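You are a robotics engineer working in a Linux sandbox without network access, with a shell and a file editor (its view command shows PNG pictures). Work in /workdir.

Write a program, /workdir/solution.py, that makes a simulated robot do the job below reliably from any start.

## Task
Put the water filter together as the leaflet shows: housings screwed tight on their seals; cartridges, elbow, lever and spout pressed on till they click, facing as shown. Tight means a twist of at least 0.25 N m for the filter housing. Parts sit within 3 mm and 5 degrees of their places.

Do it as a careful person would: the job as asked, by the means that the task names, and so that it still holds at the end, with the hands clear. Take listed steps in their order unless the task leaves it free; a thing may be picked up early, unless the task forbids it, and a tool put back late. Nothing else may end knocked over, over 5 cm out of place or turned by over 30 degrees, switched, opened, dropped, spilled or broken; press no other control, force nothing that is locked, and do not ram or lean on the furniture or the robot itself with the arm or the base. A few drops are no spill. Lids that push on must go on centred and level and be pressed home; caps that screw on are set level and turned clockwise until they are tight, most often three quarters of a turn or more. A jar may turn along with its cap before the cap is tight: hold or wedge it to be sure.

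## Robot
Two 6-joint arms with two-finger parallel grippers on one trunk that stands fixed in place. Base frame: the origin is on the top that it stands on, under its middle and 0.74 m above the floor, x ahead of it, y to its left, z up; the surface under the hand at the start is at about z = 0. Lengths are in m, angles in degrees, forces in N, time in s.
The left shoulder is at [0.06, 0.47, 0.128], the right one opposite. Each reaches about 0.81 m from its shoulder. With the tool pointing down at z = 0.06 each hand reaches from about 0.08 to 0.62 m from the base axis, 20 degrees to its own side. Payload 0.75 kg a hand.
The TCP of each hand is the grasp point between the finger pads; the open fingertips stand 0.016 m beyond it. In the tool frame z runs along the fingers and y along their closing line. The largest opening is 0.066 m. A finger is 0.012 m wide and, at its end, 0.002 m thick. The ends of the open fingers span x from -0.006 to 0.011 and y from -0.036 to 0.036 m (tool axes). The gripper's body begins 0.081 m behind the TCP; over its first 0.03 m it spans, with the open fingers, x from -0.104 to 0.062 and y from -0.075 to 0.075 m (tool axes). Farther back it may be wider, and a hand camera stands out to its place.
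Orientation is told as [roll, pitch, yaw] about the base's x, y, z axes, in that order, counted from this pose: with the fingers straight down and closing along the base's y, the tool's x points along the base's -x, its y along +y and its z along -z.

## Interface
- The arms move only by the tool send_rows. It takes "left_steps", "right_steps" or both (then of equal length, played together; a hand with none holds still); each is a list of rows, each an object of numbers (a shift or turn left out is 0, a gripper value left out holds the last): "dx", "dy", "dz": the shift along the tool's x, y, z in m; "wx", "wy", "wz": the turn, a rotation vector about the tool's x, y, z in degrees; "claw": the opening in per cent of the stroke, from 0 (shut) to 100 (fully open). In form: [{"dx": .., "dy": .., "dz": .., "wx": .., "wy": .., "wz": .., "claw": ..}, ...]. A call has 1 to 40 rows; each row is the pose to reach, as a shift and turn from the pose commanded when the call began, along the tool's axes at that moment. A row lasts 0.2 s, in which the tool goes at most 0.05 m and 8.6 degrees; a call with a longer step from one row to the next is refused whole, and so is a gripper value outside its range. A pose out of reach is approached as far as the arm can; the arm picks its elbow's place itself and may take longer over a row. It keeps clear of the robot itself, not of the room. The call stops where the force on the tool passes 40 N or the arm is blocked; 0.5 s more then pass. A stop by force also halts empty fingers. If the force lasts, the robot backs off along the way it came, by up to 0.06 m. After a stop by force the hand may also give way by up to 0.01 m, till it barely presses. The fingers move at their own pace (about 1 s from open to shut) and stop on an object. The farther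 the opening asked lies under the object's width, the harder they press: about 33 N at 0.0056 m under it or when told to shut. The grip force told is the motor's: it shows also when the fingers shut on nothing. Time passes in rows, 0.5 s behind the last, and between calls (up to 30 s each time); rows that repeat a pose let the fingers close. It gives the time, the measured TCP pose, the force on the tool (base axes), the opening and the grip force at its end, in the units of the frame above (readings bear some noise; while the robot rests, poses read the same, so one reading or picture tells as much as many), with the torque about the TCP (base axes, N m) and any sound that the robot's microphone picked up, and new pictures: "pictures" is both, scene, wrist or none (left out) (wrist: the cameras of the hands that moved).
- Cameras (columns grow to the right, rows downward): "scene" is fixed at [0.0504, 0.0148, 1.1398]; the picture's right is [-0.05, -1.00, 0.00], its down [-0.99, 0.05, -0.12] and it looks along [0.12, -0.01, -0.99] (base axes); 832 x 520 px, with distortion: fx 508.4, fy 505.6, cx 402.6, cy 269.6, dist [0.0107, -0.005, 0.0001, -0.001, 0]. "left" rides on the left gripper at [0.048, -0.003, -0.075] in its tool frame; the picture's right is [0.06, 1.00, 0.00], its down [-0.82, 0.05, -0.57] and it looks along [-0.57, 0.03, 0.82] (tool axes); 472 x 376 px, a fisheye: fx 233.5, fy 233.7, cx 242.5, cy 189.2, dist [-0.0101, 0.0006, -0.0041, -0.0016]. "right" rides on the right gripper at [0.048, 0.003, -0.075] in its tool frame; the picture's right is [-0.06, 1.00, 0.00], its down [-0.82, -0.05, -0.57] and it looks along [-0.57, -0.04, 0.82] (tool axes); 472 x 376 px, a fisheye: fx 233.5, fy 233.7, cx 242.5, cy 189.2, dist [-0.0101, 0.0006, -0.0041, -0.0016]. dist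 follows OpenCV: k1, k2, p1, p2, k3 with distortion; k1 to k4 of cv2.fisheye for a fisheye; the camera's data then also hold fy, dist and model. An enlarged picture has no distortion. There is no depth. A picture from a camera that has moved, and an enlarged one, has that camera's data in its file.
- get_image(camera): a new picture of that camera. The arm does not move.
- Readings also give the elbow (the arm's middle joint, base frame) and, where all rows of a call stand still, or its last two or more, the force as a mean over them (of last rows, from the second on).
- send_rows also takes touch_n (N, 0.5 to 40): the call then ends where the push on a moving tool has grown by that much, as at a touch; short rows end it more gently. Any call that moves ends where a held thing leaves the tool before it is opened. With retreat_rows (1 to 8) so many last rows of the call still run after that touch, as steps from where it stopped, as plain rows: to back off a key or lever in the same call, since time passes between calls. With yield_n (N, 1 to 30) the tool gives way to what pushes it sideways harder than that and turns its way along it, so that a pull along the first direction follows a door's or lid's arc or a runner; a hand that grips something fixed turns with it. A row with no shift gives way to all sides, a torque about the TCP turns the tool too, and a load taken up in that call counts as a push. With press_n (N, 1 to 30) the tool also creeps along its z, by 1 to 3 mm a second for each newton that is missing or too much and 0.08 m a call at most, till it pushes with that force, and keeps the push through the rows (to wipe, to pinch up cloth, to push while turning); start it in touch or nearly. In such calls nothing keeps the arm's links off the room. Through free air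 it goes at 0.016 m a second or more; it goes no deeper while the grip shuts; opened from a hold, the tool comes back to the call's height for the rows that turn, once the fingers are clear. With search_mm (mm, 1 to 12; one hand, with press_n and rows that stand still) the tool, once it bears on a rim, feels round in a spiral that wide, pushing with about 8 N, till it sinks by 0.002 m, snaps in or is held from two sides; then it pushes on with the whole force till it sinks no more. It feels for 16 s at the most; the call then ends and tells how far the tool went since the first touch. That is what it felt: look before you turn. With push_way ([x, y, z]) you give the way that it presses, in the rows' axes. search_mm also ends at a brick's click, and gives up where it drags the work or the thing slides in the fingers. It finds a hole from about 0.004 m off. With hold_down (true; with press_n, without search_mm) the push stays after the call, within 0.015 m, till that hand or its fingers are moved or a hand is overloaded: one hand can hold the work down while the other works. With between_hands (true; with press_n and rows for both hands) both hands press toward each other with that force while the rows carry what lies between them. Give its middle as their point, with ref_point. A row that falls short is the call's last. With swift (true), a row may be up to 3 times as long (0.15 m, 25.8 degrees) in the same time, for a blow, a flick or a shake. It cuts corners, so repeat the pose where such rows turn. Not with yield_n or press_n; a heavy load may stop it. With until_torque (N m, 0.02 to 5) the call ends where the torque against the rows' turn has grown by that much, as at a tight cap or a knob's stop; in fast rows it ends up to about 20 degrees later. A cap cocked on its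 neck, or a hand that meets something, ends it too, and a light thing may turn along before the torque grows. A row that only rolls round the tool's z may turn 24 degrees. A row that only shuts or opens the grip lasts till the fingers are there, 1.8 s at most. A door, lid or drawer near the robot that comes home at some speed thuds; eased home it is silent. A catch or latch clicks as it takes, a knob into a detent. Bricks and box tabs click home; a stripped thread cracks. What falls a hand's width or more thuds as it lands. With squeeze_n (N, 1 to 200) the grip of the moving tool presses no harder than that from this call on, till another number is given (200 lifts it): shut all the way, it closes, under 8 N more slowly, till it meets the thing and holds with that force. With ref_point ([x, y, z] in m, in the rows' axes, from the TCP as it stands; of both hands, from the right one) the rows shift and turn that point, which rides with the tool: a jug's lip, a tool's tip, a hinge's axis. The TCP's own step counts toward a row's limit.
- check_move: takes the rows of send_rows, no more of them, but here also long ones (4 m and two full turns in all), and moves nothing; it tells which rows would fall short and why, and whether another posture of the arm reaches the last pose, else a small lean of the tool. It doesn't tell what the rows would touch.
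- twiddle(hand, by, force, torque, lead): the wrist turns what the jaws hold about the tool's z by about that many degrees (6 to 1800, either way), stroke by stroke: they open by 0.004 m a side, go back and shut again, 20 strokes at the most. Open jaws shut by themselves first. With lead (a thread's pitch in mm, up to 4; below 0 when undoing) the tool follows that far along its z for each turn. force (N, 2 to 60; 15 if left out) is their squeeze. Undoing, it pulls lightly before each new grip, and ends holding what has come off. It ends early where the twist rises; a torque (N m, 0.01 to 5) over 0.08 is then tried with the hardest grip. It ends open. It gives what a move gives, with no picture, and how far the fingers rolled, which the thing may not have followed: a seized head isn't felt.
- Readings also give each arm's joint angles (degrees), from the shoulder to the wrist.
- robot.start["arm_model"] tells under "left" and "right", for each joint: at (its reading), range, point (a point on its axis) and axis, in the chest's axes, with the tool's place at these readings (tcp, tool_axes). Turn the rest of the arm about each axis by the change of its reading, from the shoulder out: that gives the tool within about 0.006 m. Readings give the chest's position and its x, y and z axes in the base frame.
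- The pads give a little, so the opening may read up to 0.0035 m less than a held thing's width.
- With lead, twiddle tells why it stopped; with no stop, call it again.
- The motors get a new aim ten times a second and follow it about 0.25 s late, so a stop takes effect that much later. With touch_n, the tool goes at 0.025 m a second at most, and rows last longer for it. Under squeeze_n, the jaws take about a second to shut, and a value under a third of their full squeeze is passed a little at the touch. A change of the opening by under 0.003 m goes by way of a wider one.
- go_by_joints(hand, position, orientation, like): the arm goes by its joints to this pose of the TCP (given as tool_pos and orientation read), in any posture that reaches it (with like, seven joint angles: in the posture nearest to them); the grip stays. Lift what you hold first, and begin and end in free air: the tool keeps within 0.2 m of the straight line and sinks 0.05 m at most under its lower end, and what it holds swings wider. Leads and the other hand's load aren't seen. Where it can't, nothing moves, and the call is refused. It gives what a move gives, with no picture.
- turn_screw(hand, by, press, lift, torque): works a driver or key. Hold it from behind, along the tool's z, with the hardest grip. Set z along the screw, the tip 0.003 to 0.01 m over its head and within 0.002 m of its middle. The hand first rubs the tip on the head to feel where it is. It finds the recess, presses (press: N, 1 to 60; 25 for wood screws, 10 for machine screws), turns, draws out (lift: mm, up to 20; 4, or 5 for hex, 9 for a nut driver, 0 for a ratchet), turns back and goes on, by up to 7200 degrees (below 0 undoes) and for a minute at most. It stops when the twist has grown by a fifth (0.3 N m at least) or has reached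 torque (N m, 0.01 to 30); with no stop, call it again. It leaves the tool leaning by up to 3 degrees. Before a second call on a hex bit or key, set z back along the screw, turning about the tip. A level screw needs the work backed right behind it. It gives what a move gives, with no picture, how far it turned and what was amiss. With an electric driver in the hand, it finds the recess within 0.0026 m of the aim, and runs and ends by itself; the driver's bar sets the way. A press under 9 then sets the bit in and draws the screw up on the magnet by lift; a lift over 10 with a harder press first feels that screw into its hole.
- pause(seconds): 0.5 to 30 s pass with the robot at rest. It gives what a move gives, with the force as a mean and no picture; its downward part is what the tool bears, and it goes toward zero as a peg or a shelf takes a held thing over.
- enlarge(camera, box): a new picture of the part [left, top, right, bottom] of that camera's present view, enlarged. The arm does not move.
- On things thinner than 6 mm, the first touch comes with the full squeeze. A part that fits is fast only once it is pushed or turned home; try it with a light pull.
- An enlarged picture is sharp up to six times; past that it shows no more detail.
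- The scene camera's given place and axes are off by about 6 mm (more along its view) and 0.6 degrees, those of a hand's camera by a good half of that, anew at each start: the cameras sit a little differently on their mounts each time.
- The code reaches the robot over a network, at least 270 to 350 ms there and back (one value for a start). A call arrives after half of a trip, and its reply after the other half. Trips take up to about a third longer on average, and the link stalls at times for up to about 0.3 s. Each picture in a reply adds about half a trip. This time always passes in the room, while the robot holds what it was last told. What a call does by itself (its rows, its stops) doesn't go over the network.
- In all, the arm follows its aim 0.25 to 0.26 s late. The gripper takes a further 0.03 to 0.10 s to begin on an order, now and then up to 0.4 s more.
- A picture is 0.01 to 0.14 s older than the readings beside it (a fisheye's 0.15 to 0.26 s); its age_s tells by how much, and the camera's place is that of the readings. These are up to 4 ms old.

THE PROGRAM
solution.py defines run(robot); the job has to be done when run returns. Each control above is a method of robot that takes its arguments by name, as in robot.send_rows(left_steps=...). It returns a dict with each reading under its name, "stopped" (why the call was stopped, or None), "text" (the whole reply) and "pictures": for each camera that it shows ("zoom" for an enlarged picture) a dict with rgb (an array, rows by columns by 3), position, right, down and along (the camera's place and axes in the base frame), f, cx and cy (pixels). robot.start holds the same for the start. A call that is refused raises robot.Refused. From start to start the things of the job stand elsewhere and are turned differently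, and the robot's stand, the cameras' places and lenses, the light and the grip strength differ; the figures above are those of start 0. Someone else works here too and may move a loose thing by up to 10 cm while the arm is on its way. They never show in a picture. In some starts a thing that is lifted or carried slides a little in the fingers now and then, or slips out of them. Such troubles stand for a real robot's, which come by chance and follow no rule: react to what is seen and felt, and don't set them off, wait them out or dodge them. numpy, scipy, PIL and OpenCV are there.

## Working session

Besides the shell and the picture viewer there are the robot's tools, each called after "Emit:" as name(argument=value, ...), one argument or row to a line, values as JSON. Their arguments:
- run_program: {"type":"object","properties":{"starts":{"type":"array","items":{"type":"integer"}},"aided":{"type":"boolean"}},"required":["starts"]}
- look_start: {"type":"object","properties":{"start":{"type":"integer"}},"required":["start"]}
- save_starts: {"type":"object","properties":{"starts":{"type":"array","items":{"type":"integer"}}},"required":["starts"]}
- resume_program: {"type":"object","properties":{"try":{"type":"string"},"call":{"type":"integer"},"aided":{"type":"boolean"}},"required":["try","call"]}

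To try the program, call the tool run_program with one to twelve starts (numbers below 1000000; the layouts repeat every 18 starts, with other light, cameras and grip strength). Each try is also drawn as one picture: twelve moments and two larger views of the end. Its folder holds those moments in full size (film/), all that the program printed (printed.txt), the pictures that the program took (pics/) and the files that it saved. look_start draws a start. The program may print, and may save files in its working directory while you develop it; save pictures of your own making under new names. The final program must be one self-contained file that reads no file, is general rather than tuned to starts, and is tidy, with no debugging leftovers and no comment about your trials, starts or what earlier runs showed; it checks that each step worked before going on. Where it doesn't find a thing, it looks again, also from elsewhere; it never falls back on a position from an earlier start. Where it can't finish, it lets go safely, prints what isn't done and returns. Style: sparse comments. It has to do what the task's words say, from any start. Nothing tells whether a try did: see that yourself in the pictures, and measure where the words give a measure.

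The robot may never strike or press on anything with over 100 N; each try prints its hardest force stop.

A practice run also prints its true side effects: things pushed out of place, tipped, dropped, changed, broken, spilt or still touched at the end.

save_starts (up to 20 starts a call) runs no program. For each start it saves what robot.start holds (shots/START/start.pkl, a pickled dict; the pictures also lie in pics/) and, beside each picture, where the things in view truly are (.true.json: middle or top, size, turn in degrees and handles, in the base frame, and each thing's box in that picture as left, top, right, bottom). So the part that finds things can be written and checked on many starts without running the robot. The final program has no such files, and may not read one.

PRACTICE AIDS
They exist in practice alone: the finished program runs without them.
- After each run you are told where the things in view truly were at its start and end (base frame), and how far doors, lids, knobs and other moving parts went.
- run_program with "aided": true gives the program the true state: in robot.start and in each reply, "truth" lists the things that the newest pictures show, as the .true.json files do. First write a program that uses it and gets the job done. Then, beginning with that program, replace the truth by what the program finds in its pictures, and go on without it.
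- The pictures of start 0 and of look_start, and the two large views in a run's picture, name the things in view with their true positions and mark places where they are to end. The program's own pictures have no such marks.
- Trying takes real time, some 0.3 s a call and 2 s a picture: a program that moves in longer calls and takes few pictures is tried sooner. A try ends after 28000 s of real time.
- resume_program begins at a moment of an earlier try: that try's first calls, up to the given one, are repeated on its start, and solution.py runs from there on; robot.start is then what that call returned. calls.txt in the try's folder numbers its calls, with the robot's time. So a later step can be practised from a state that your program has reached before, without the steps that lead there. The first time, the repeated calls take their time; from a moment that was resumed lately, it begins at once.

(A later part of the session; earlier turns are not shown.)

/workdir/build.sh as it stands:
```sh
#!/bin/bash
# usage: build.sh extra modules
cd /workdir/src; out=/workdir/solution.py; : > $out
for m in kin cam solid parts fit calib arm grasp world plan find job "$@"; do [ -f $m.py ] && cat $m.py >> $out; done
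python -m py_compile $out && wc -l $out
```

```bash
cd /workdir && cat src/job.py
```

```text
# ---- The job

class Step:
    """A part's seat in the base's frame (mm), and how far above it the part first meets the base."""

    def __init__(self, name, kind, seat, entry):
        self.name, self.kind, self.seat, self.entry = name, kind, pose(p=np.array(seat) / 1000), entry / 1000
        self.thing = None


STEPS = (('first seal', 'seal', (-50, 30, 32), 16), ('second seal', 'seal', (50, 30, 32), 16),
         ('elbow', 'elbow', (-72, -47, 34), 14), ('lever', 'lever', (72, -47, 39), 11),
         ('sediment cartridge', 'sediment', (-50, 30, 48), 12), ('carbon cartridge', 'carbon', (50, 30, 48), 12),
         ('first housing', 'housing', (-50, 30, 36), 112), ('second housing', 'housing', (50, 30, 36), 112),
         ('spout', 'spout', (0, -47, 32.5), 15.5))
PITCH, TIGHT, IN_PLACE, ATTEMPTS = 0.003, 0.27, (0.004, 3.5), 8
WRIST_DRAG = 0.12, 0.35  # N m that the joints' friction adds to a twist: upright, and more with the sine of the lean


class Job:
    def __init__(self, world):
        self.world, self.last = world, None

    def miss(self, thing):
        if thing.seat is None:
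            self.world.forget(thing)
        raise Trouble('the %s is not where it was' % thing.kind)

    def grasp(self, move):
        """Closes a hand on a part, after two looks on the way in; tells the pose that the hand went for."""
        world, thing, grasps = self.world, move.thing, GRASPS[move.thing.kind]
        arm, T = world.arms[move.side], tool_at(move.side, move.pick[0])
        world.spot, self.last = thing.middle, move
        world.park(world.other(arm))
        if arm.reading.width < STROKE - 0.003:
            arm.claw(STROKE)
        arm.travel(move.pick[3])
        for distance in (0.03, 0):
            view, others = world.zoom(world.look(arm.side), thing.corners, 25), world.scenery(thing)
            socketed = thing.seat is not None and thing.kind not in ROUND
            thing.doubt = spread(0.0015, [1.5, 1.5, 5]) if socketed else spread([0.006, 0.006, 0.002], [2, 2, 6])
            fit = thing.refine(view, others, spread(0.0006, 0.3))
            note('  sight', thing.kind, round(fit.score, 2), round(fit.count), pg(fit.miss), truth_of(thing)); snap('sight', view, world, thing)  #dev
            if not fit.good:
                self.miss(thing)
            if thing.seat is not None:
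                thing.seat = inv(world.calibration.base()) @ thing.T
            T = min(thing.T @ grasps.G[move.row], key=lambda option: np.linalg.norm(option - T))
            thing.T = T @ inv(grasps.G[move.row, 0])
            if distance:
                arm.claw(grasps.opening[move.row])
            arm.slide(backed(T, distance), 0.3)
            arm.trim(backed(T, distance), within=0.0012)
        if thing.kind == 'seal' and grasps.cost[move.row]:
            arm.slide(raised(T, -0.002), 0.1, 2)
        self.close(arm, thing, move.row)
        return arm, T

    def close(self, arm, thing, row):
        arm.claw(0)
        note('  width', mm(arm.reading.width))  #dev
        if abs(arm.reading.width + 0.001 - GRASPS[thing.kind].width[row]) > 0.004:
            raise Trouble('the fingers missed the %s' % thing.kind)
        arm.held, arm.grip, arm.row = thing, inv(arm.T) @ thing.T, row
        arm.grip[1, 3] -= apply(arm.grip, arm.pinch)[1]

    def let_go(self, arm):
        thing = arm.held
        self.world.scenery()
        if thing.seat is not None:
            thing.seat = inv(self.world.calibration.base()) @ thing.T
        arm.held = None
        arm.claw(arm.reading.width + 0.022)

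    def release(self, arm):
        self.let_go(arm)
        arm.slide(backed(arm.T, STAND_OFF), 0.4)

    def put_down(self, arm, move):
        goal = move.end.T
        arm.travel(move.place[1])
        if arm.held.kind in ROUND:
            goal = goal @ pose(rz(heading((inv(goal) @ arm.T @ arm.grip)[:, 0])))
        self.place(arm, raised(goal, 0.012))
        arm.slide(raised(goal, -0.002) @ inv(arm.grip), 0.12)
        arm.held.unsure = arm.held.kind not in ROUND or goal[2, 2] < 0.9 or GRASPS[arm.held.kind].rough[arm.row]
        self.release(arm)

    def bring(self, step):
        """Takes a part, by way of the table if need be, and holds it over its seat; tells the seat as it will go in."""
        world, yaws = self.world, (0,) if step.kind in ROUND else range(-180, 180, 30)
        for _ in range(6):
            arm = next((arm for arm in world.arms.values() if arm.held), None)
            things = [arm.held] if arm else [thing for thing in world.all(step.kind) if thing.seat is None]
            seat, moves = raised(world.calibration.base() @ step.seat, 0.005 * (step.kind == 'seal')), []
            for thing in things:
                if thing.unsure and not inspect(world, thing):
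                    raise Trouble('the %s is not where it was' % thing.kind)
                goals = [Stop(world, thing, seat @ pose(rz(a)), step.entry + 0.02, (1.5 + abs(a) / 180) * (a != 0))
                         for a in yaws]
                move = first_move(world, thing, goals)
                moves += [(move, move.end in goals)] if move else []
            if not moves:
                for thing in [] if arm else things:
                    world.forget(thing)
                raise Trouble('no %s can be brought to its place' % step.kind)
            move, direct = min(moves, key=lambda entry: entry[0].cost - 9 * entry[1])
            note('PLAN', step.name, move.side, direct, round(move.cost, 2), 'row', move.row, 'lean %.0f %.0f' % tuple(angle_between(tool_at(move.side, q[0])[:3, 2], -Z) for q in (move.pick, move.place)), 'yaw %.0f' % heading((inv(seat) @ move.end.T)[:, 0]))  #dev
            if not arm:
                arm, _ = self.grasp(move)
                arm.slide(raised(arm.T, 0.04), 0.4)
                world.refuted.clear()
            world.park(world.other(arm))
            dev_drop(arm, step)  #dev
            if direct:
                arm.travel(move.place[1])
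                return arm, step.seat @ pose(rz(heading((inv(seat) @ move.end.T)[:, 0])))
            self.put_down(arm, move)
        raise Trouble('the %s does not come to lie in a useful way' % step.kind)

    def watch(self, arm, step, before=None):
        """Takes the other hand's camera to a side view of the work: across the fingers, or across an earlier view."""
        world, base = self.world, self.world.calibration.base()
        points = apply(base @ step.seat, np.outer([0, 0.01, 0.03, 0.05], Z) + step.entry * Z)

        def dislike(q, eyes):
            sight = unit(eyes - points[0])
            return 3 * (sight @ unit(before.T[:3, 3] - points[0])) ** 2 if before else 1 - np.abs(sight @ arm.T[:3, 1])

        world.go_to_see(world.other(arm), np.vstack([points, points, apply(base, BASE_MARKS)]), (0.24, 0.4),
                        (30, 58 if step.kind == 'spout' else 75), [arm.held], dislike)

    def behold(self, arm, thing, socket):
        """Enlarged views of a part at the base from both hands, and the pose of the base that they agree on."""
        world, (foot,) = self.world, self.world.all('base')
        others, wide = world.scenery(foot), world.look(arm.side)
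        views = [world.zoom(wide, np.vstack([thing.corners, socket]), 12)]
        fit = world.follow_base([wide, *views])
        base, seen = wide.T @ fit.in_camera if fit.good else world.calibration.base(), fit.good
        anchor = fit  #dev
        if not world.parked(world.other(arm)):
            far = world.zoom(world.look(world.other(arm).side), np.vstack([thing.corners, foot.corners]), 5)
            anchor = Fit([far], foot.model, base, spread(0.003, 0.5), others)
            if anchor.score > 0.5:
                far.T = base @ inv(anchor.T) @ far.T
                views, seen = [far, *views], True
        note('  base %.2f/%d anchor %.2f/%d %s' % (fit.score, fit.count, anchor.score, anchor.count, pg(anchor.miss)))  #dev
        if not seen:
            raise Trouble('the base is not where it was')
        return views, base

    def measure(self, arm, step, socket, slip, thorough):
        """Finds the held part in the hand, where it may have slid by about slip; tells the pose of the base."""
        views, base = self.behold(arm, arm.held, socket)
        if thorough:
            self.watch(arm, step, views[0])
            earlier, before = views[:-1], base
            views, base = self.behold(arm, arm.held, socket)
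            for view in earlier:
                view.T = base @ inv(before) @ view.T
            views = earlier + views
        keep_views(self.world, views, 'hand', arm)  #dev
        find_in_hand(self.world, arm, views, slip)
        for k, view in enumerate(views): snap('measure%d' % k, view, self.world, arm.held, *self.world.all('base'))  #dev
        return base

    def place(self, arm, T, speed=0.3):
        arm.slide(T @ inv(arm.grip), speed)
        arm.trim(T @ inv(arm.grip), T[:3, 3])

    def off(self, arm, T):
        return gap(arm.T @ arm.grip, T, T[:3, 3])

    def insert(self, arm, step, seat, entry, hovering=False):
        """Leads the held part's lower end a little way in; tells its seat as the cameras saw it."""
        world, thing = self.world, arm.held
        rim = rz(np.arange(0, 360, 90)) @ [thing.model.half[0] + 0.003, 0, entry]
        socket = apply(world.calibration.base() @ seat, rim)
        for missed, offset in enumerate([0 * X, 0 * X, 0 * X, *(rz(np.arange(0, 360, 90)) @ X * 0.0018)]):
            for _ in range(3):
                thorough = hovering and (missed or thing.kind == 'spout')
                goal = self.measure(arm, step, socket, 0.002 if hovering else 0.0035, thorough) @ seat
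                if thing.kind in ROUND:
                    goal = goal @ pose(rz(heading((inv(goal) @ thing.T)[:, 0])))
                aim = pose(p=offset) @ goal
                close, hovering = hovering and np.linalg.norm(self.off(arm, aim)[:2]) < 0.004, True
                self.place(arm, raised(aim, entry + 0.005), 0.2)
                if close:
                    break
            note('  hover', pg(self.off(arm, goal)))  #dev
            for push in (0, 1):
                arm.slide(raised(aim, entry - 0.007) @ inv(arm.grip), 0.12, push)
                note('  lowered', push, pg(self.off(arm, goal)), force_of(arm), world.sounds)  #dev
                if self.off(arm, goal)[2] < entry - (0.0045 if thing.kind == 'spout' else 0.0035):
                    return goal
            arm.slide(raised(aim, entry + 0.006) @ inv(arm.grip), 0.2)
        raise Trouble('the %s does not go in' % thing.kind)

    def check(self, step, arm=None, height=np.inf, turn=np.inf):
        """Measures how far a part that was let go stands above its seat, and how far it is turned.

        Where it is not seen, or seems to be off by more than height or turn, it is looked at from elsewhere."""
        world, thing, seen, result = self.world, step.thing, [], None
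        for _ in range(3):
            world.scenery()
            arm = arm or take_post(world, thing.corners[::9], *near_look(thing, seen)[1:])
            if not arm:
                raise Trouble('no hand can look at the %s' % step.kind)
            views, base = self.behold(arm, thing, thing.corners)
            expected = base @ pose(rz(heading(thing.seat[:, 0])), [*step.seat[:2, 3], thing.seat[2, 3]])
            keep_views(world, views, 'check', thing, expected=expected, base=base)  #dev
            if find_seated(world, thing, views, expected):
                thing.seat, before = inv(base) @ thing.T, result
                foot = apply(inv(step.seat) @ thing.seat, thing.model.corners[thing.model.corners[:, 2] < 0.0001])
                result = foot[:, 2].max(), 0 if step.kind in ROUND else abs(heading(thing.seat[:, 0]))
                note('  check', step.name, mm(result[0]), 'tilt %.1f yaw %.1f' % (angle_between(thing.seat[:3, 2], Z), heading(thing.seat[:, 0])), true_seat(thing))  #dev
                for k, view in enumerate(views): snap('check%d' % k, view, world, thing)  #dev
                if before or result[0] < height and result[1] < turn:
                    break
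            arm, seen = None, seen + views
        if not result:
            thing.seat = None
            self.miss(thing)
        return result

    def redo(self, step, why):
        step.thing.seat, step.thing.unsure = None, step.kind == 'seal'
        raise Trouble('the %s %s' % (step.kind, why))

    def confirm(self, step, arm=None):
        height, turn = self.check(step, arm, *IN_PLACE)
        if height > IN_PLACE[0]:
            self.redo(step, 'is not down on its seat')
        if turn > IN_PLACE[1]:
            self.redo(step, 'faces the wrong way')

    def lay_seal(self, step, arm, goal):
        if arm:
            arm.slide(raised(goal, 0.002) @ inv(arm.grip), 0.12)
            self.release(arm)
        self.confirm(step, arm)

    def align(self, step):
        """Turns a part that is loose in its socket to face the right way, and keeps hold of it."""
        world, thing = self.world, step.thing
        for _ in range(6):
            world.scenery()
            yaw = 0 if step.kind in ROUND else heading(thing.seat[:, 0])
            stroke = Stroke(world, thing, -yaw)
            note('STROKE', stroke.side, stroke.row, round(stroke.angle), round(stroke.cost, 1))  #dev
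            arm, _ = self.grasp(stroke)
            last, pivot = abs(stroke.angle + yaw) < 0.1, apply(thing.T, arm.pinch * Z)
            angle = -heading(thing.seat[:, 0]) if last and yaw else stroke.angle
            arm.swing(arm.T, pivot, (0, angle), speed=0.4)
            if last and abs(angle) < 12:
                facing = world.calibration.base()[:3, :3] if yaw else rz(heading(thing.T[:, 0]))
                return arm, pose(facing, [*pivot[:2], step.seat[2, 3]])
            self.release(arm)
            self.check(step, arm)
        self.redo(step, 'cannot be turned round')

    def press_on(self, step, arm, goal):
        """Presses straight down, harder and harder, till the part clicks."""
        world = self.world
        if arm and abs(heading(step.thing.seat[:, 0])) > 1:
            self.release(arm)
            self.check(step, arm)
            arm = None
        if not arm:
            arm, goal = self.align(step)
        aim, point = raised(goal, -0.001), apply(goal, arm.pinch)
        for force in (2, 5, 8, 12, 16, 20, 24):
            if world.sounds[-1:] == ['snap']:
                break
            arm.follow(posture_near(arm.side, aim @ inv(arm.grip), arm.q)[None], 0.12, force)
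            off = gap(arm.T @ arm.grip, goal, point)
            note('  press', force, pg(self.off(arm, goal)), force_of(arm), world.sounds)  #dev
            aim = nudged(aim, -0.6 * off * [1, 1, 0, 1, 1, 1], point)
            if off[2] < -0.0035:
                break
        if world.sounds[-1:] != ['snap']:
            self.redo(step, 'does not click')
        self.release(arm)
        self.confirm(step, arm)
        if world.sounds[-1:] != ['snap']:
            raise Trouble('the %s has come loose again' % step.kind)

    def twist(self, arm, start, pivot, angle):
        """Turns a housing by up to an angle; tells how far, and whether the wrist has felt it tight."""
        limit = TIGHT + WRIST_DRAG[0] + WRIST_DRAG[1] * np.linalg.norm(start[:2, 2])
        done, firm, stopped = 0, 0, False
        while done > angle or stopped or firm:
            end, options = (done - 7, {'push': 7}) if firm or stopped else (angle, {'push': 3, 'until_torque': 0.35})
            reply = arm.swing(start, pivot, (done, end), PITCH / 360, speed=0.8, **options)
            stopped, torque = reply['stopped'], reply[arm.side + '_wrist_torque'][2]
            done = (heading((arm.T @ inv(start))[:, 0]) - 20) % 360 - 340 if stopped else end
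            note('  turn', round(done), bool(stopped), force_of(arm), round(limit, 2), self.world.sounds)  #dev
            if not stopped and (torque > limit + 0.3 or firm and firm + torque > 2 * limit):
                return done, True
            firm = torque if not stopped and torque > limit - 0.05 and done > angle - 15 else 0
        return done, False

    def strokes(self, thing):
        """Turns a housing clockwise by a turn or so, stroke by stroke; tells whether it has become tight."""
        stroke, turned = Stroke(self.world, thing, -300), 0
        note('STROKE', stroke.side, stroke.row, round(stroke.angle), round(stroke.cost, 1))  #dev
        arm, start = self.grasp(stroke)
        upright, pivot = thing.T, apply(thing.T, arm.pinch)
        while True:
            angle, tight = self.twist(arm, raised(start, turned * PITCH / 360), pivot, stroke.angle)
            turned += angle
            if tight or turned < -400:
                arm.follow(arm.q[None], 0.5)
                self.release(arm)
                return arm, tight
            self.let_go(arm)
            arm.swing(raised(start, turned * PITCH / 360), pivot, (angle, 0))
            arm.trim(raised(start, turned * PITCH / 360), within=0.0012)
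            thing.T = raised(upright, turned * PITCH / 360)
            self.close(arm, thing, stroke.row)

    def screw_on(self, step, arm, goal):
        """Turns a housing till it feels tight and is seen to sit on its seal."""
        if arm:
            arm.slide(raised(goal, 0.006) @ inv(arm.grip), 0.12, 2)
            note('  down', pg(self.off(arm, goal)), force_of(arm), self.world.sounds)  #dev
            self.release(arm)
            self.check(step, arm)
        for rounds in range(5):
            self.world.scenery()
            arm, tight = self.strokes(step.thing)
            height, _ = self.check(step, arm, 0.002 if tight else np.inf)
            if tight and height < 0.002:
                return
            if height > 0.008 and rounds:
                self.redo(step, 'has not caught the thread')
        raise Trouble('the housing is not tight on its seal')

    def mount(self, step):
        world, arm, goal = self.world, None, None
        if not step.thing or step.thing.seat is None:
            arm, seat = self.bring(step)
            step.thing, world.spot = arm.held, arm.T[:3, 3]
            self.watch(arm, step)
            world.sounds.clear()
            goal = self.insert(arm, step, seat, step.entry)
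            if step.kind == 'housing':
                arm.slide(raised(goal, 0.098) @ inv(arm.grip), 0.12)
                self.place(arm, raised(goal, 0.03))
                goal = self.insert(arm, step, seat, 0.0145, True)
            step.thing.seat = seat
        {'seal': self.lay_seal, 'housing': self.screw_on}.get(step.kind, self.press_on)(step, arm, goal)

    def retreat(self, arm):
        """Gets a hand clear of things: up with what it carries, else back with open fingers."""
        world = self.world
        if arm.held and arm.held.seat is not None:
            self.let_go(arm)
        elif not arm.held and arm.reading.width < STROKE - 0.003:
            arm.claw(arm.reading.width + 0.022)
        obstacles = world.obstacles(arm)
        for way in (0, 0.04, 0.075, 0.11, 0.14):
            path = straight(arm.side, arm.q, raised(arm.T, way) if arm.held else backed(arm.T, way))
            if np.isfinite(strain(path)).all() and clearance(arm.side, path[-1], arm.balls(), obstacles) > 0.025:
                return way and arm.follow(path[1:], 0.3)

    def do(self, step):
        """Carries a step through; after a mishap it gets clear, looks at everything again and goes on from there."""
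        world = self.world
        for attempt in range(ATTEMPTS):
            try:
                if attempt:
                    for arm in world.arms.values():
                        self.retreat(arm)
                    for arm in world.arms.values():
                        world.park(arm)
                    take_stock(world, [world.spot, world.calibration.base()[:3, 3]])
                return self.mount(step)
            except Trouble as trouble:
                print('%s: %s' % (step.name, trouble))
                note('TROUBLE', trouble); keep_views(world, [], 'state')  #dev
                if self.last:
                    world.spoilt[self.last.side, self.last.thing.kind][self.last.row] += 1 + attempt
        raise Trouble('the %s failed too often' % step.name)

    def holds(self, step):
        """Tells whether a part that stands in the open is still in its place."""
        try:
            if step.kind not in ROUND:
                self.confirm(step)
        except Trouble as trouble:
            print('last look: %s' % trouble)
            note('TROUBLE', trouble)  #dev
        return step.thing.seat is not None

    def prepare(self):
        """Finds the base, learns the arms' errors from it and finds all parts."""
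        world = self.world
        for _ in range(3):
            try:
                world.things, world.calibration = [], Calibration()
                for arm in world.arms.values():
                    world.park(arm)
                find_base(world)
                for arm in world.arms.values():
                    world.park(world.other(arm))
                    world.calibrate(arm)
                take_stock(world)
                world.begun = True
                return
            except Trouble as trouble:
                print('looking round: %s' % trouble)
                note('TROUBLE', trouble)  #dev
        raise Trouble('the parts cannot be found')

    def clear(self):
        """Lays down what is held and takes the hands away."""
        world = self.world
        for arm in world.arms.values():
            try:
                self.retreat(arm)
                if arm.held:
                    here = Stop(world, arm.held, arm.held.T)
                    here.keep_to(arm)
                    moves = [Move(arm.held, here, Stop(world, arm.held, T, wary=False, rough=True))
                             for T in free_spots(world, arm.held, 60)]
                    for move in sorted((move for move in moves if move.cost < np.inf), key=lambda move: move.cost)[:1]:
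                        self.put_down(arm, move)
                world.park(arm)
            except Trouble as trouble:
                print('The %s hand is not clear: %s' % (arm.side, trouble))


def run(robot):
    job, steps = Job(World(robot)), [Step(*step) for step in STEPS]
    steps = dev_steps(steps)  #dev
    left = list(steps)
    try:
        job.prepare()
        for _ in range(2):
            while left:
                job.do(left[0])
                note('DONE', left[0].name)  #dev
                left.pop(0)
            left = [step for step in steps if not job.holds(step)]
            if not left:
                break
    except Trouble as trouble:
        print('Stopped: %s.' % trouble)
    job.clear()
    print('Not done: %s.' % ', '.join(step.name for step in left) if left else 'The filter is put together.')
```

```bash
cd /workdir && cat src/devlib.py src/exp.py && ./build.sh devlib exp && (python -m pyflakes solution.py 2>&1 | head; nproc)
```

```text
import pickle, time, os, sys
KIND = {'water filter foot': 'base', 'filter seal': 'seal', 'inlet elbow': 'elbow', 'flow lever': 'lever', 'sediment cartridge': 'sediment', 'carbon cartridge': 'carbon', 'filter housing': 'housing', 'filter spout': 'spout', 'grey cartridge tray': 'tray', 'grey housing tray': 'tray', 'filter leaflet': 'leaflet'}
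def overlay(view, items, scale=1, crop=None, col=(0, 255, 0), others=()):
    im = cv2.resize(view.rgb, None, fx=scale, fy=scale, interpolation=cv2.INTER_CUBIC)
    allp = [np.zeros((0, 2))]
    for k, (model, T) in enumerate(items):
        p, uv, n, a, b = contour(view, model, T, [it for j, it in enumerate(items) if j != k] + list(others))
        allp.append(uv)
        for u in uv:
            cv2.circle(im, tuple(np.round(((u + 0.5) * scale - 0.5) * 8).astype(int)), 5, col, -1, cv2.LINE_AA, 3)
    if crop is not None:
        uv = np.vstack(allp)
        if len(uv):
            lo = np.maximum(0, (uv.min(0) - crop) * scale).astype(int); hi = ((uv.max(0) + crop) * scale).astype(int)
            im = im[lo[1]:hi[1], lo[0]:hi[0]]
    return im
def true_pose(t, flip=0):
    kind = KIND[t['name']]; c = np.array(t['centre'])
    if kind in ('base', 'tray', 'leaflet'): return pose(rz(t['yaw'] + (0 if kind == 'base' else 0)), [c[0], c[1], 0])
    R = rz(t['yaw'])
    if t['tilt'] > 30: R = R @ rx(-t['tilt'] if flip else t['tilt'])
    return pose(R, c - R @ MODELS[kind].middle)
def mm(v): return np.round(np.asarray(v) * 1000, 1).tolist()
def dg(v): return np.round(np.degrees(v), 1).tolist()
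def pg(g): return '%s %s' % (mm(g[:3]), dg(g[3:]))
LIMIT = 3000
class Recorder:
    def __init__(self, robot):
        self.robot, self.start, self.Refused, self.n, self.truth = robot, robot.start, robot.Refused, 0, {}
        self.seen, self.known = [], {}; self.f = open('log.pkl', 'wb'); self.log = open('dev.txt', 'w'); self.keep('start', {}, robot.start)
    def say(self, *a):
        print('[%d %.0fs]' % (self.n - 1, self.t), *a, file=self.log, flush=True)
    def keep(self, name, args, r):
        d = {k: v for k, v in r.items() if k not in ('pictures', 'arm_model')}; d['pics'] = {}
        self.t = r.get('t', getattr(self, 't', 0))
        for c, p in (r.get('pictures') or {}).items():
            n = 'p%04d_%s.png' % (self.n, c); cv2.imwrite(n, p['rgb'][..., ::-1], [cv2.IMWRITE_PNG_COMPRESSION, 1])
            d['pics'][c] = dict({k: v for k, v in p.items() if k != 'rgb'}, file=n)
        if r.get('pictures') and r.get('truth'):
            self.seen = r['truth']
            for t in self.seen:
                same = [k for k, o in self.known.items() if k[0] == t['name'] and o not in self.seen]
                two = t['name'] in ('filter seal', 'filter housing'); same.sort(key=lambda k: np.linalg.norm(np.subtract(self.known[k]['centre'], t['centre'])))
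                have = sum(k[0] == t['name'] for k in self.known)
                if t in self.known.values(): continue
                self.known[same[0] if same and (have > two or np.linalg.norm(np.subtract(self.known[same[0]]['centre'], t['centre'])) < 0.02) else (t['name'], have)] = t
        d.update(call=name, args=args, cpu=time.process_time()); pickle.dump(d, self.f); self.f.flush(); self.n += 1; self.last = r
        if 'left_wrist_force' in r: self.forces = r
        if name in ('send_rows', 'twiddle', 'go_by_joints'):
            extra = [l for l in r['text'].split('\n') if not l.startswith(('t:', 'left_', 'right_', 'chest', 'left joints', 'right joints', 'truth', 'picture', 'head pan', 'stops so far')) and l.strip()]
            if extra: self.say(name, {k: v for k, v in args.items() if 'steps' not in k}, ' | '.join(extra)[:420])
    def __getattr__(self, name):
        def call(**args):
            if self.t > LIMIT: raise RuntimeError('dev time limit')
            r = getattr(self.robot, name)(**args); self.keep(name, args, r); return r
        return call


def nearest_truth(thing):
    ts = [t for t in REC.known.values() if KIND[t['name']] == thing.kind]
    return min(ts, key=lambda t: np.linalg.norm(thing.middle - t['centre'])) if ts else None
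def truth_of(thing):
    t = nearest_truth(thing)
    return 'not seen' if not t else 'est-true %s yaw %.1f/%.0f tilt %.1f/%d' % (mm(thing.middle - t['centre']), heading(thing.T[:, 0]), t['yaw'], angle_between(thing.T[:3, 2], Z), t['tilt'])
def true_seat(thing):
    t = nearest_truth(thing); b = [t for t in REC.seen if KIND[t['name']] == 'base']
    if not t or not b: return 'not seen'
    return 'TRUE mid %s yaw %.0f tilt %d' % (mm(apply(inv(true_pose(b[0])), t['centre'])), (t['yaw'] - b[0]['yaw'] + 180) % 360 - 180, t['tilt'])
def force_of(arm): return 'F %s T %s' % (np.round(REC.forces[arm.side + '_wrist_force']).astype(int).tolist(), REC.forces[arm.side + '_wrist_torque'])
def note(*a): REC.say(*a)
def snap(tag, view, world, *things):
    cv2.imwrite('o%04d_%s.jpg' % (REC.n, tag), overlay(view, [(t.model, t.T) for t in things], others=[(t.model, t.T) for t in world.things if t not in things])[..., ::-1])

def keep_views(world, views, tag='views', what=None, **more):
    extra = dict(more, walls=world.walls, spot=world.spot, index=world.things.index(getattr(what, 'held', what)) if what else None, grip=getattr(what, 'grip', None), row=getattr(what, 'row', None), tool=getattr(what, 'T', None), seen=REC.seen, x=world.calibration.x, P=world.calibration.P, readings={s: (r.q, r.width, r.T) for s, r in world.readings.items()}, held={s: a.held and (world.things.index(a.held), a.grip, a.row) for s, a in world.arms.items()}, unsure=[t.unsure for t in world.things])
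    pickle.dump(([(v.rgb, world.gains[v.side], v.side, v.T, v.f, v.fy, v.centre, v.fisheye, v.k, [T for m, T in v.blockers]) for v in views], [(t.kind, t.T, t.seat) for t in world.things], list(REC.known.values()), extra), open('%s%04d.pkl' % (tag, REC.n), 'wb'))
def dev_drop(arm, step): pass
def dev_steps(steps): return steps
main = run
def run(robot):
    global REC
    REC = R = Recorder(robot)
    try:
        main(R)
    except Exception:
        import traceback; R.say(traceback.format_exc()); print(traceback.format_exc()[-500:])
    R.say('END cpu', time.process_time())
2219 /workdir/solution.py
python3.13: No module named pyflakes
2
```

```bash
cd /workdir && cat src/arm.py src/world.py
```

```text
# ---- Moving an arm

class Trouble(Exception):
    """A step did not go as it should."""


def hand_balls(width):
    """Spheres (x, y, z, radius) that hold the gripper, in the tool's frame."""
    balls = [(x, y, -97, 24) for x in (-11, 11) for y in (-63, -32, 0, 32, 63)] + [(54, 0, -82, 24)]
    balls += [(0, 0, z, 38) for z in (-130, -165, -200)] + [(x, 0, -134, 38) for x in (-50, -82)]
    for s in (-1, 1):
        balls += [(x, s * (500 * width + 16), z, 15) for x in (-11, 4, 20) for z in (-46, -66)]
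        for z in (14.5, 11, 6, 0, -8, -18, -29):
            t = (16 - z) / 46
            r = max(1.5, 0.6 + 8.4 * t)
            balls += [(x, s * (500 * width + 0.7 + 10.5 * t), z, r)
                      for x in np.linspace(-2 - 13.7 * t + 0.7 * r, 8.4 + 9.8 * t - 0.7 * r, 3)]
    return np.array(balls) / 1000


def skin_balls(model, T):
    """Small spheres all over a model."""
    p = np.vstack([s.a + t * (s.b - s.a) for s in model.solids for t in np.linspace(0, 1, 12)])
    p = p[np.unique(np.floor(p / (0.25 * model.radius)), axis=0, return_index=True)[1]]
    return np.c_[apply(T, p), np.full(len(p), 0.002)]


ARM_BALLS = {1: np.array([(0.2 * z, 0, z, 0.05) for z in (0.18, 0.24, 0.3)]),
             2: np.array([(0, 0, z, 0.038) for z in np.arange(0.05, 0.27, 0.045)])}


def clearance(side, q, balls, scene, cap=0.03):
    """The least distance, up to cap, from the arm at each posture to the scene."""
    frames, parts = chain(side, q.reshape(-1, 6)), {**ARM_BALLS, 5: balls}
    centres = np.concatenate([b[:, :3] @ np.swapaxes(frames[k][:, :3, :3], 1, 2) + frames[k][:, None, :3, 3]
                              for k, b in parts.items()], 1)
    radii = np.tile(np.concatenate([b[:, 3] for b in parts.values()]), len(centres))
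    free = distances(centres.reshape(-1, 3), scene, radii + cap) - radii
    return free.reshape(centres.shape[:2]).min(1).reshape(q.shape[:-1])


def between(a, b):
    return np.linspace(a, b, int(np.abs((b - a) * [1, 1, 1, 0.4, 0.5, 0.3]).sum() / 0.035) + 2)


def route(side, start, goal, balls, scene):
    """Joint angles along a short way with room to spare, found on a lazily checked roadmap."""
    rng, ends = np.random.default_rng(0), tool_at(side, np.array([start, goal]))
    least = np.minimum(clearance(side, np.array([start, goal]), balls, scene) - 0.003, 0.006)
    for count in (30, 160):
        mixed = start + rng.uniform(0, 1, (count, 1)) * (goal - start)
        T = pose(p=rng.uniform([-0.15, -0.12, 0], [0.08, 0.12, 0.22], (count, 3))) @ tool_at(side, mixed)
        lifts = [posture_near(side, pose(p=h * (Z + inward * unit(SHOULDER[side] - E[:3, 3]))) @ E, q)
                 for q, E in zip((start, goal), ends) for h in (0.04, 0.09, 0.16) for inward in (0, 0.7)]
        tucked = mixed[::3].copy()
        tucked[:, 1:3] = rng.uniform([-0.7, 1], [0, 1.6], (len(tucked), 2))
        nodes = np.vstack([lifts, posture_near(side, T, mixed), tucked])
        nodes = nodes[np.isfinite(strain(nodes))]
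        nodes = np.vstack([start, goal, nodes[clearance(side, nodes, balls, scene) > 0.015]])
        cost = np.linalg.norm((nodes[:, None] - nodes) * [1, 1, 1, 0.5, 0.6, 0.4], axis=2) + 0.08
        checked = np.zeros(cost.shape, bool)
        for _ in range(4 * count):
            total, before = dijkstra(cost, indices=1, return_predecessors=True)
            if total[0] > 100:
                break
            order = [0]
            while order[-1] != 1:
                order.append(before[order[-1]])
            legs = list(zip(order, order[1:]))
            if all(checked[leg] for leg in legs):
                return np.vstack([between(nodes[i], nodes[j]) for i, j in legs])
            for i, j in legs:
                if not checked[i, j]:
                    way = between(nodes[i], nodes[j])
                    free = clearance(side, way, balls, scene)
                    need = min(least[0] if 0 in (i, j) else 1, least[1] if 1 in (i, j) else 1, 0.006)
                    beyond = np.isinf(strain(way))
                    blocked = free.min() < need or beyond.any() and not beyond[[0, -1]].any()
                    cost[i, j] = cost[j, i] = cost[i, j] + 0.5 * np.sum(ramp(free, 0.03, 0) ** 2) + 1000 * blocked
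                    checked[i, j] = checked[j, i] = True
    raise Trouble('the %s arm has no free way' % side)


STIFFNESS = np.array([165, 230, 300, 59, 130, 17])
BEARING = 14  # N upward, more than the joints' friction feigns


class Arm:
    """Moves one arm in true coordinates, allowing for its joints' zeros, sag and friction."""

    def __init__(self, world, side):
        self.world, self.side = world, side
        self.held = self.grip = self.row = None
        self.aim, self.loaded = self.reading.q, False

    @property
    def reading(self):
        return self.world.readings[self.side]

    @property
    def q(self):
        return self.reading.q + self.world.calibration.zeros(self.side)

    @property
    def T(self):
        return tool_at(self.side, self.q)

    @property
    def rubbing(self):
        """Where each joint stands within its dead band, from -1 to 1."""
        sag, friction = self.sag_and_friction(self.q)
        return np.clip((self.aim - self.reading.q - sag) / friction, -1, 1)

    @property
    def pinch(self):
        """The pinched point in the held part's frame."""
        return GRASPS[self.held.kind].point[self.row]

    def balls(self):
        hand = hand_balls(self.reading.width)
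        return np.vstack([hand, skin_balls(self.held.model, self.grip)]) if self.held else hand

    def body(self):
        frames = chain(self.side, self.q)
        return [(hand_model(round(self.reading.width, 4)), frames[5]), (FOREARM, frames[2]), (UPPER_ARM, frames[1])]

    def sag_and_friction(self, q):
        reach = np.linalg.norm((chain(self.side, q)[4][..., :3, 3] - SHOULDER[self.side])[..., :2], axis=-1)[..., None]
        return (np.radians([0.02, 0.05, -0.3, 0, 0, 0] + reach * [0, -2.9, 0, 0, 0, 0]),
                np.radians([0.12, 0.52, 0.3, 0.06, 0.17, 0.2] + reach * [0, 1.1, 0, 0, 0, 0]))

    def send(self, rows, **options):
        reply = self.world.call('send_rows', **{self.side + '_steps': rows}, **options)
        if reply['stopped']:
            self.aim, self.loaded = self.reading.q, False
        for arm in self.world.arms.values():
            gone = arm is self and 'left the tool' in str(reply['stopped'])
            if arm.held and (gone or arm.reading.width < GRASPS[arm.held.kind].width[arm.row] - 0.007):
                thing, arm.held = arm.held, None
                if thing.seat is None:
                    self.world.things.remove(thing)
                self.world.spot = arm.T[:3, 3]
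                raise Trouble('the %s slipped out of the fingers' % thing.kind)
        if reply['stopped'] and not ('until_torque' in options and 'torque' in reply['stopped']):
            raise Trouble('the %s arm was %s' % (self.side, reply['stopped']))
        return reply

    def give(self, q, force):
        """How far the joints yield when the tool presses down with a force."""
        return -force * jacobian(self.side, q, tool_at(self.side, q)[:3, 3])[2] / STIFFNESS if force else np.zeros(6)

    def follow(self, path, speed=1.0, push=0.0, **options):
        """Moves through joint angles, pressing down with a force."""
        if np.isnan(path).any():
            raise Trouble('out of the %s arm\'s reach' % self.side)
        sag, friction = self.sag_and_friction(np.vstack([self.q, path]))
        if not self.loaded:
            slack = friction[0] + np.radians(0.3)
            self.aim = self.reading.q + np.clip(self.aim - self.reading.q, sag[0] - slack, sag[0] + slack)
        rubbing, aims = self.rubbing, [self.aim]
        for q, step, droop, drag in zip(path, np.diff(np.vstack([self.q, path]), axis=0), sag[1:], friction[1:]):
            give = self.give(q, push)
            rubbing = np.where(np.abs(step) > 3e-4, np.sign(step), rubbing)
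            rubbing = np.where((np.abs(give) > 0.05 * drag) & (np.abs(step) < 0.004), np.sign(give), rubbing)
            aims.append(q - self.world.calibration.zeros(self.side) + droop + drag * rubbing + give)
        self.loaded = push > 0
        return self.drive(np.vstack([between(a, b) for a, b in zip(aims, aims[1:])]), speed, **options)

    def drive(self, aims, speed, **options):
        T = tool_at(self.side, aims)
        D = inv(T[:-1]) @ T[1:]
        shift, turn = np.linalg.norm(D[:, :3, 3], axis=1), np.linalg.norm(rotvec(D[:, :3, :3]), axis=1)
        effort = np.max([shift / 0.035, turn / 0.125, np.abs(np.diff(aims, axis=0)).max(1) / 0.16], 0) / speed
        done = np.r_[0, np.cumsum(effort + 1e-9)]
        parts = np.linspace(0, done[-1], int(done[-1] / 36) + 2)
        for begin, end in zip(parts, parts[1:]):
            count = int(end - begin + min(3, 2 + end - begin))
            pace = np.minimum(3, np.minimum(np.arange(count) + 1, count - np.arange(count)))
            at = begin + (end - begin) * np.r_[0, np.cumsum(pace), pace.sum()] / pace.sum()
            q = np.stack([np.interp(at, done, joint) for joint in aims.T], 1)
            T, self.aim = tool_at(self.side, q), q[-1]
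            rows = [np.r_[D[:3, 3], np.degrees(rotvec(D[:3, :3]))].tolist() for D in inv(T[0]) @ T[1:]]
            reply = self.send([dict(zip(('dx', 'dy', 'dz', 'wx', 'wy', 'wz'), row)) for row in rows], **options)
            if reply['stopped']:
                break
        return reply

    def slide(self, T, speed=0.5, push=0.0):
        self.follow(straight(self.side, self.q, T)[1:], speed, push)

    def swing(self, start, pivot, angles, sink=0.0, **options):
        """Turns a tool pose about an upright axis from one angle to another, going down by sink for each degree."""
        path = [self.q]
        for a in np.linspace(*angles, int(abs(angles[1] - angles[0]) / 4) + 2)[1:]:
            T = nudged(start, np.r_[0, 0, a * sink, 0, 0, np.radians(a)], pivot)
            path.append(posture_near(self.side, T, path[-1]))
        return self.follow(np.array(path[1:]), **options)

    def travel(self, q):
        self.follow(route(self.side, self.q, q, self.balls(), self.world.obstacles(self)), 0.7 if self.held else 1.0)

    def trim(self, T, about=None, within=0.0009, tries=4):
        """Corrects the last millimetres with the joints that follow best, but not into something below."""
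        about = T[:3, 3] if about is None else about
        weight = np.array([1, 1, 0.5, 0.04, 0.04, 0.04])
        for left in range(tries, -1, -1):
            if self.reading.bearing > BEARING:
                T, self.loaded = raised(T, max(0, gap(self.T, T, about)[2]) + 0.0005), True
                self.slide(T, 0.3)
            miss = weight * gap(self.T, T, about)
            if np.linalg.norm(miss) < within or not left:
                return
            J = weight[:, None] * jacobian(self.side, self.q, about)
            step = -np.linalg.solve(J.T @ J + 1e-5 * np.eye(6), J.T @ miss)
            stiff = np.where(step * self.rubbing < 0, [0.02, 0.25, 0.06, 0.01, 0.015, 0.005], 0.005)
            step = -np.linalg.solve(J.T @ J + np.diag(stiff ** 2), J.T @ miss)
            sag, friction = self.sag_and_friction(self.q)
            step += friction * (np.sign(step) - self.rubbing) * ramp(np.abs(step), 0.2 * friction, 0.6 * friction)
            self.drive(np.array([self.aim, self.aim + 0.85 * step]), 0.5)

    def claw(self, width):
        self.send([{'claw': float(np.clip(100 * width / STROKE, 0, 100))}])


# ---- The world as the robot knows it

PARKED = {'left': np.radians([-12, -42, 100, 0, 75, 0]), 'right': np.radians([12, -42, 100, 0, 75, 0])}
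CLUTTER = 0.175
HAND_CAMERA = np.array([0.048, 0, -0.075])


class Thing:
    """Something on the table. A part on the filter's base has a seat: its pose in the base's frame."""

    def __init__(self, kind, T):
        self.kind, self.model, self.T, self.seat = kind, MODELS[kind], T, None
        self.doubt, self.unsure, self.way = spread(0.003, 3), False, []

    @property
    def middle(self):
        return apply(self.T, self.model.middle)

    @property
    def corners(self):
        return apply(self.T, self.model.corners)

    def refine(self, view, others, scatter, starts=5):
        """Fits the thing in a view, whose own error is scatter, and takes over a good fit."""
        S, rng = self.doubt + scatter, np.random.default_rng(0)
        fit = Fit([view], self.model, self.T, S, others)
        for _ in range(starts - 1):
            if fit.score < 0.85 and fit.count:
                start = nudged(self.T, 1.3 * np.linalg.cholesky(S) @ rng.normal(size=6), self.middle)
                other = Fit([view], self.model, self.T, S, others, start)
                fit = max(fit, other, key=lambda f: f.score - f.surprise / 200)
        fit.good = fit.score > 0.45 and fit.count > 20 and fit.surprise < 30
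        if fit.good:
            K = self.doubt @ np.linalg.inv(S)
            self.T, self.doubt = nudged(self.T, K @ fit.miss, self.middle), self.doubt - K @ (S - fit.doubt) @ K.T
        if self.kind == 'spout':
            self.T = raised(self.T, max(0, -self.corners[:, 2].min()))
        return fit


class World:
    def __init__(self, robot):
        self.robot, self.calibration = robot, Calibration()
        self.readings = {side: Reading(side, robot.start) for side in SHOULDER}
        self.arms = {side: Arm(self, side) for side in SHOULDER}
        self.things, self.gains, self.sounds, self.rng = [], {}, [], np.random.default_rng(0)
        self.spoilt = {(side, kind): np.zeros(len(GRASPS[kind].G)) for side in SHOULDER for kind in GRASPS}
        self.spot, self.walls, self.refuted, self.begun = 0.3 * X, (0.6, 0.58), [], False
        self.enclose(CLUTTER)

    def enclose(self, clutter):
        """Builds table and walls; things that are not yet found may stand up to the height clutter."""
        back, left = 1000 * np.array(self.walls)
        self.room = Model(block([-600, -1200, -300], [1200, 1200, 0]),
                          block([60, -1200, -300], [1200, 1200, 1000 * clutter]),
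                          block([back, -1200, 0], [1300, 1200, 1200]),
                          block([-600, left, 0], [1200, 1300, 1200]))

    def call(self, name, **arguments):
        try:
            reply = getattr(self.robot, name)(**arguments)
        except self.robot.Refused as refusal:
            raise Trouble('a call was refused: %s' % refusal)
        for side in SHOULDER:
            if side + '_tool_pos' in reply:
                self.readings[side] = Reading(side, reply)
        self.sounds += re.findall('snap|click|pop|crack|thud', str(reply.get('heard', '')))
        return reply

    def other(self, arm):
        return next(other for other in self.arms.values() if other is not arm)

    def all(self, kind):
        return [thing for thing in self.things if thing.kind == kind]

    def forget(self, thing):
        """Takes a thing for mistaken, so that other matches come first when it is sought again."""
        self.things.remove(thing)
        self.refuted.append((thing.kind, thing.middle))

    def scenery(self, *without):
        base = self.calibration.base()
        for thing in self.things:
            if thing.kind == 'base' or thing.seat is not None:
                thing.T = base if thing.seat is None else base @ thing.seat
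        for arm in self.arms.values():
            if arm.held:
                arm.held.T = arm.T @ arm.grip
        return [(thing.model, thing.T) for thing in self.things if thing not in without]

    def fixed(self, *without):
        return [(self.room, pose()), (ROBOT_STAND, pose()), *self.scenery(*without)]

    def obstacles(self, arm, *without):
        return self.fixed(arm.held, *without) + self.other(arm).body()

    def parked(self, arm):
        return np.abs(arm.q - PARKED[arm.side]).max() < 0.15

    def park(self, arm):
        if not self.parked(arm):
            arm.travel(PARKED[arm.side])

    def view(self, picture, side, scale=1.0):
        view = View(picture, self.gains[side], self.readings[side], scale)
        view.T = self.calibration.camera(view)
        view.blockers = [piece for arm in self.arms.values() for piece in arm.body()]
        return view

    def look(self, side):
        picture, = self.call('get_image', camera=side)['pictures'].values()
        self.gains[side] = balance(picture['rgb'], self.gains.get(side))
        return self.view(picture, side)

    def zoom(self, view, points, margin=12):
        """An enlarged picture of some points, no finer than the models are."""
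        uv, size = view.project(points), np.array(view.rgb.shape[1::-1])
        lo, hi = np.clip(uv.min(0) - margin, 0, size - 40), np.clip(uv.max(0) + margin, 40, size)
        short = np.maximum(0, size / 6 - (hi - lo)) / 2
        box = np.r_[np.maximum(lo - short, 0), np.minimum(hi + short, size)].astype(int).tolist()
        picture = self.call('enlarge', camera=view.side, box=box)['pictures']['zoom']
        pixel = np.linalg.norm(np.mean(points, 0) - view.T[:3, 3]) / picture['f']
        return self.view(picture, view.side, min(1.0, pixel / 0.0002))

    def vantage(self, arm, points, distance, lean, without=(), dislike=None):
        """A posture from which a hand's camera sees most of the points, with room around the arm, or None."""
        count, uniform = 2000, self.rng.uniform
        R = rz(uniform(0, 360, count)) @ ry(uniform(*lean, count)) @ DOWN @ rz(uniform(0, 360, count)) @ ry(16)
        eyes = np.mean(points, 0) - uniform(*distance, (count, 1)) * (R @ ry(-16) @ Z)
        tools = pose(R, eyes - R @ HAND_CAMERA)
        q = postures(arm.side, tools)[0]
        cost = strain(q) + 9 * (q[:, 4] < 0.25) + 0.25 * np.linalg.norm((q - arm.q) * [1, 1, 1, 0.7, 0.7, 0.5], axis=1)
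        cost += dislike(q, eyes) if dislike else 0
        order = np.argsort(np.nan_to_num(cost, nan=np.inf))[:600]
        order = order[cost[order] < 9]
        if len(order):
            order = order[clearance(arm.side, q[order], arm.balls(), self.obstacles(arm), 0.04) > 0.035][:60]
        scene = self.scenery(*without) + self.other(arm).body() + [(ROBOT_STAND, pose())]
        for k in order:
            depth = cast([*scene, (arm.body()[0][0], tools[k])], eyes[k], unit(points - eyes[k]))[0]
            cost[k] += 4 * np.mean(depth < np.linalg.norm(points - eyes[k], axis=1) - 0.004)
        return q[order[np.argmin(cost[order])]] if len(order) else None

    def go_to_see(self, arm, *what, **how):
        q = self.vantage(arm, *what, **how)
        if q is None:
            raise Trouble('the %s hand has no place to look from' % arm.side)
        arm.travel(q)

    def sight_base(self, views):
        base, = self.all('base')
        return self.calibration.learn(views, self.calibration.base, base.model, spread(0.0005, 0.2), self.scenery(base))

    def follow_base(self, views):
        """Sights the base, allowing for more and more of a shift as long as it is in view but does not match."""
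        for shift, turn in ((0.001, 0.3), (0.005, 2), (0.012, 5)):
            self.calibration.loosen_base(shift, turn)
            fit = self.sight_base(views)
            if fit.good or fit.count < 80:
                break
        return fit

    def sight_fingers(self, view):
        blockers, view.blockers = view.blockers, []
        fit = self.calibration.learn([view], lambda x: self.calibration.tool(view.reading, x),
                                     hand_model(round(view.reading.width, 4)), spread(0.0007, 0.2))
        view.blockers = blockers
        return fit

    def calibrate(self, arm):
        """Learns an arm's errors from steep, near looks at the base from different sides."""
        been = []

        def dislike(q, eyes):
            folded = np.linalg.norm(chain(arm.side, q)[4][:, :2, 3] - SHOULDER[arm.side][:2], axis=1) < 0.2
            return 9 * folded + sum(2 * ramp(np.linalg.norm(q - old, axis=1), 2, 0) for old in been)

        for _ in range(8):
            self.go_to_see(arm, apply(self.calibration.base(), BASE_MARKS), (0.26, 0.36), (0, 40), dislike=dislike)
            view = self.look(arm.side)
            fit = self.sight_base([view])
            if fit.good:
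                been.append(arm.q)
                fingers = len(been) in (1, 3) and self.sight_fingers(view)
                note('cal', arm.side, round(fit.score, 2), fit.count, fingers and fingers.good, dg(self.calibration.zeros(arm.side)))  #dev
            if len(been) == 4:
                return
        raise Trouble('the %s hand\'s camera does not find the base' % arm.side)
```

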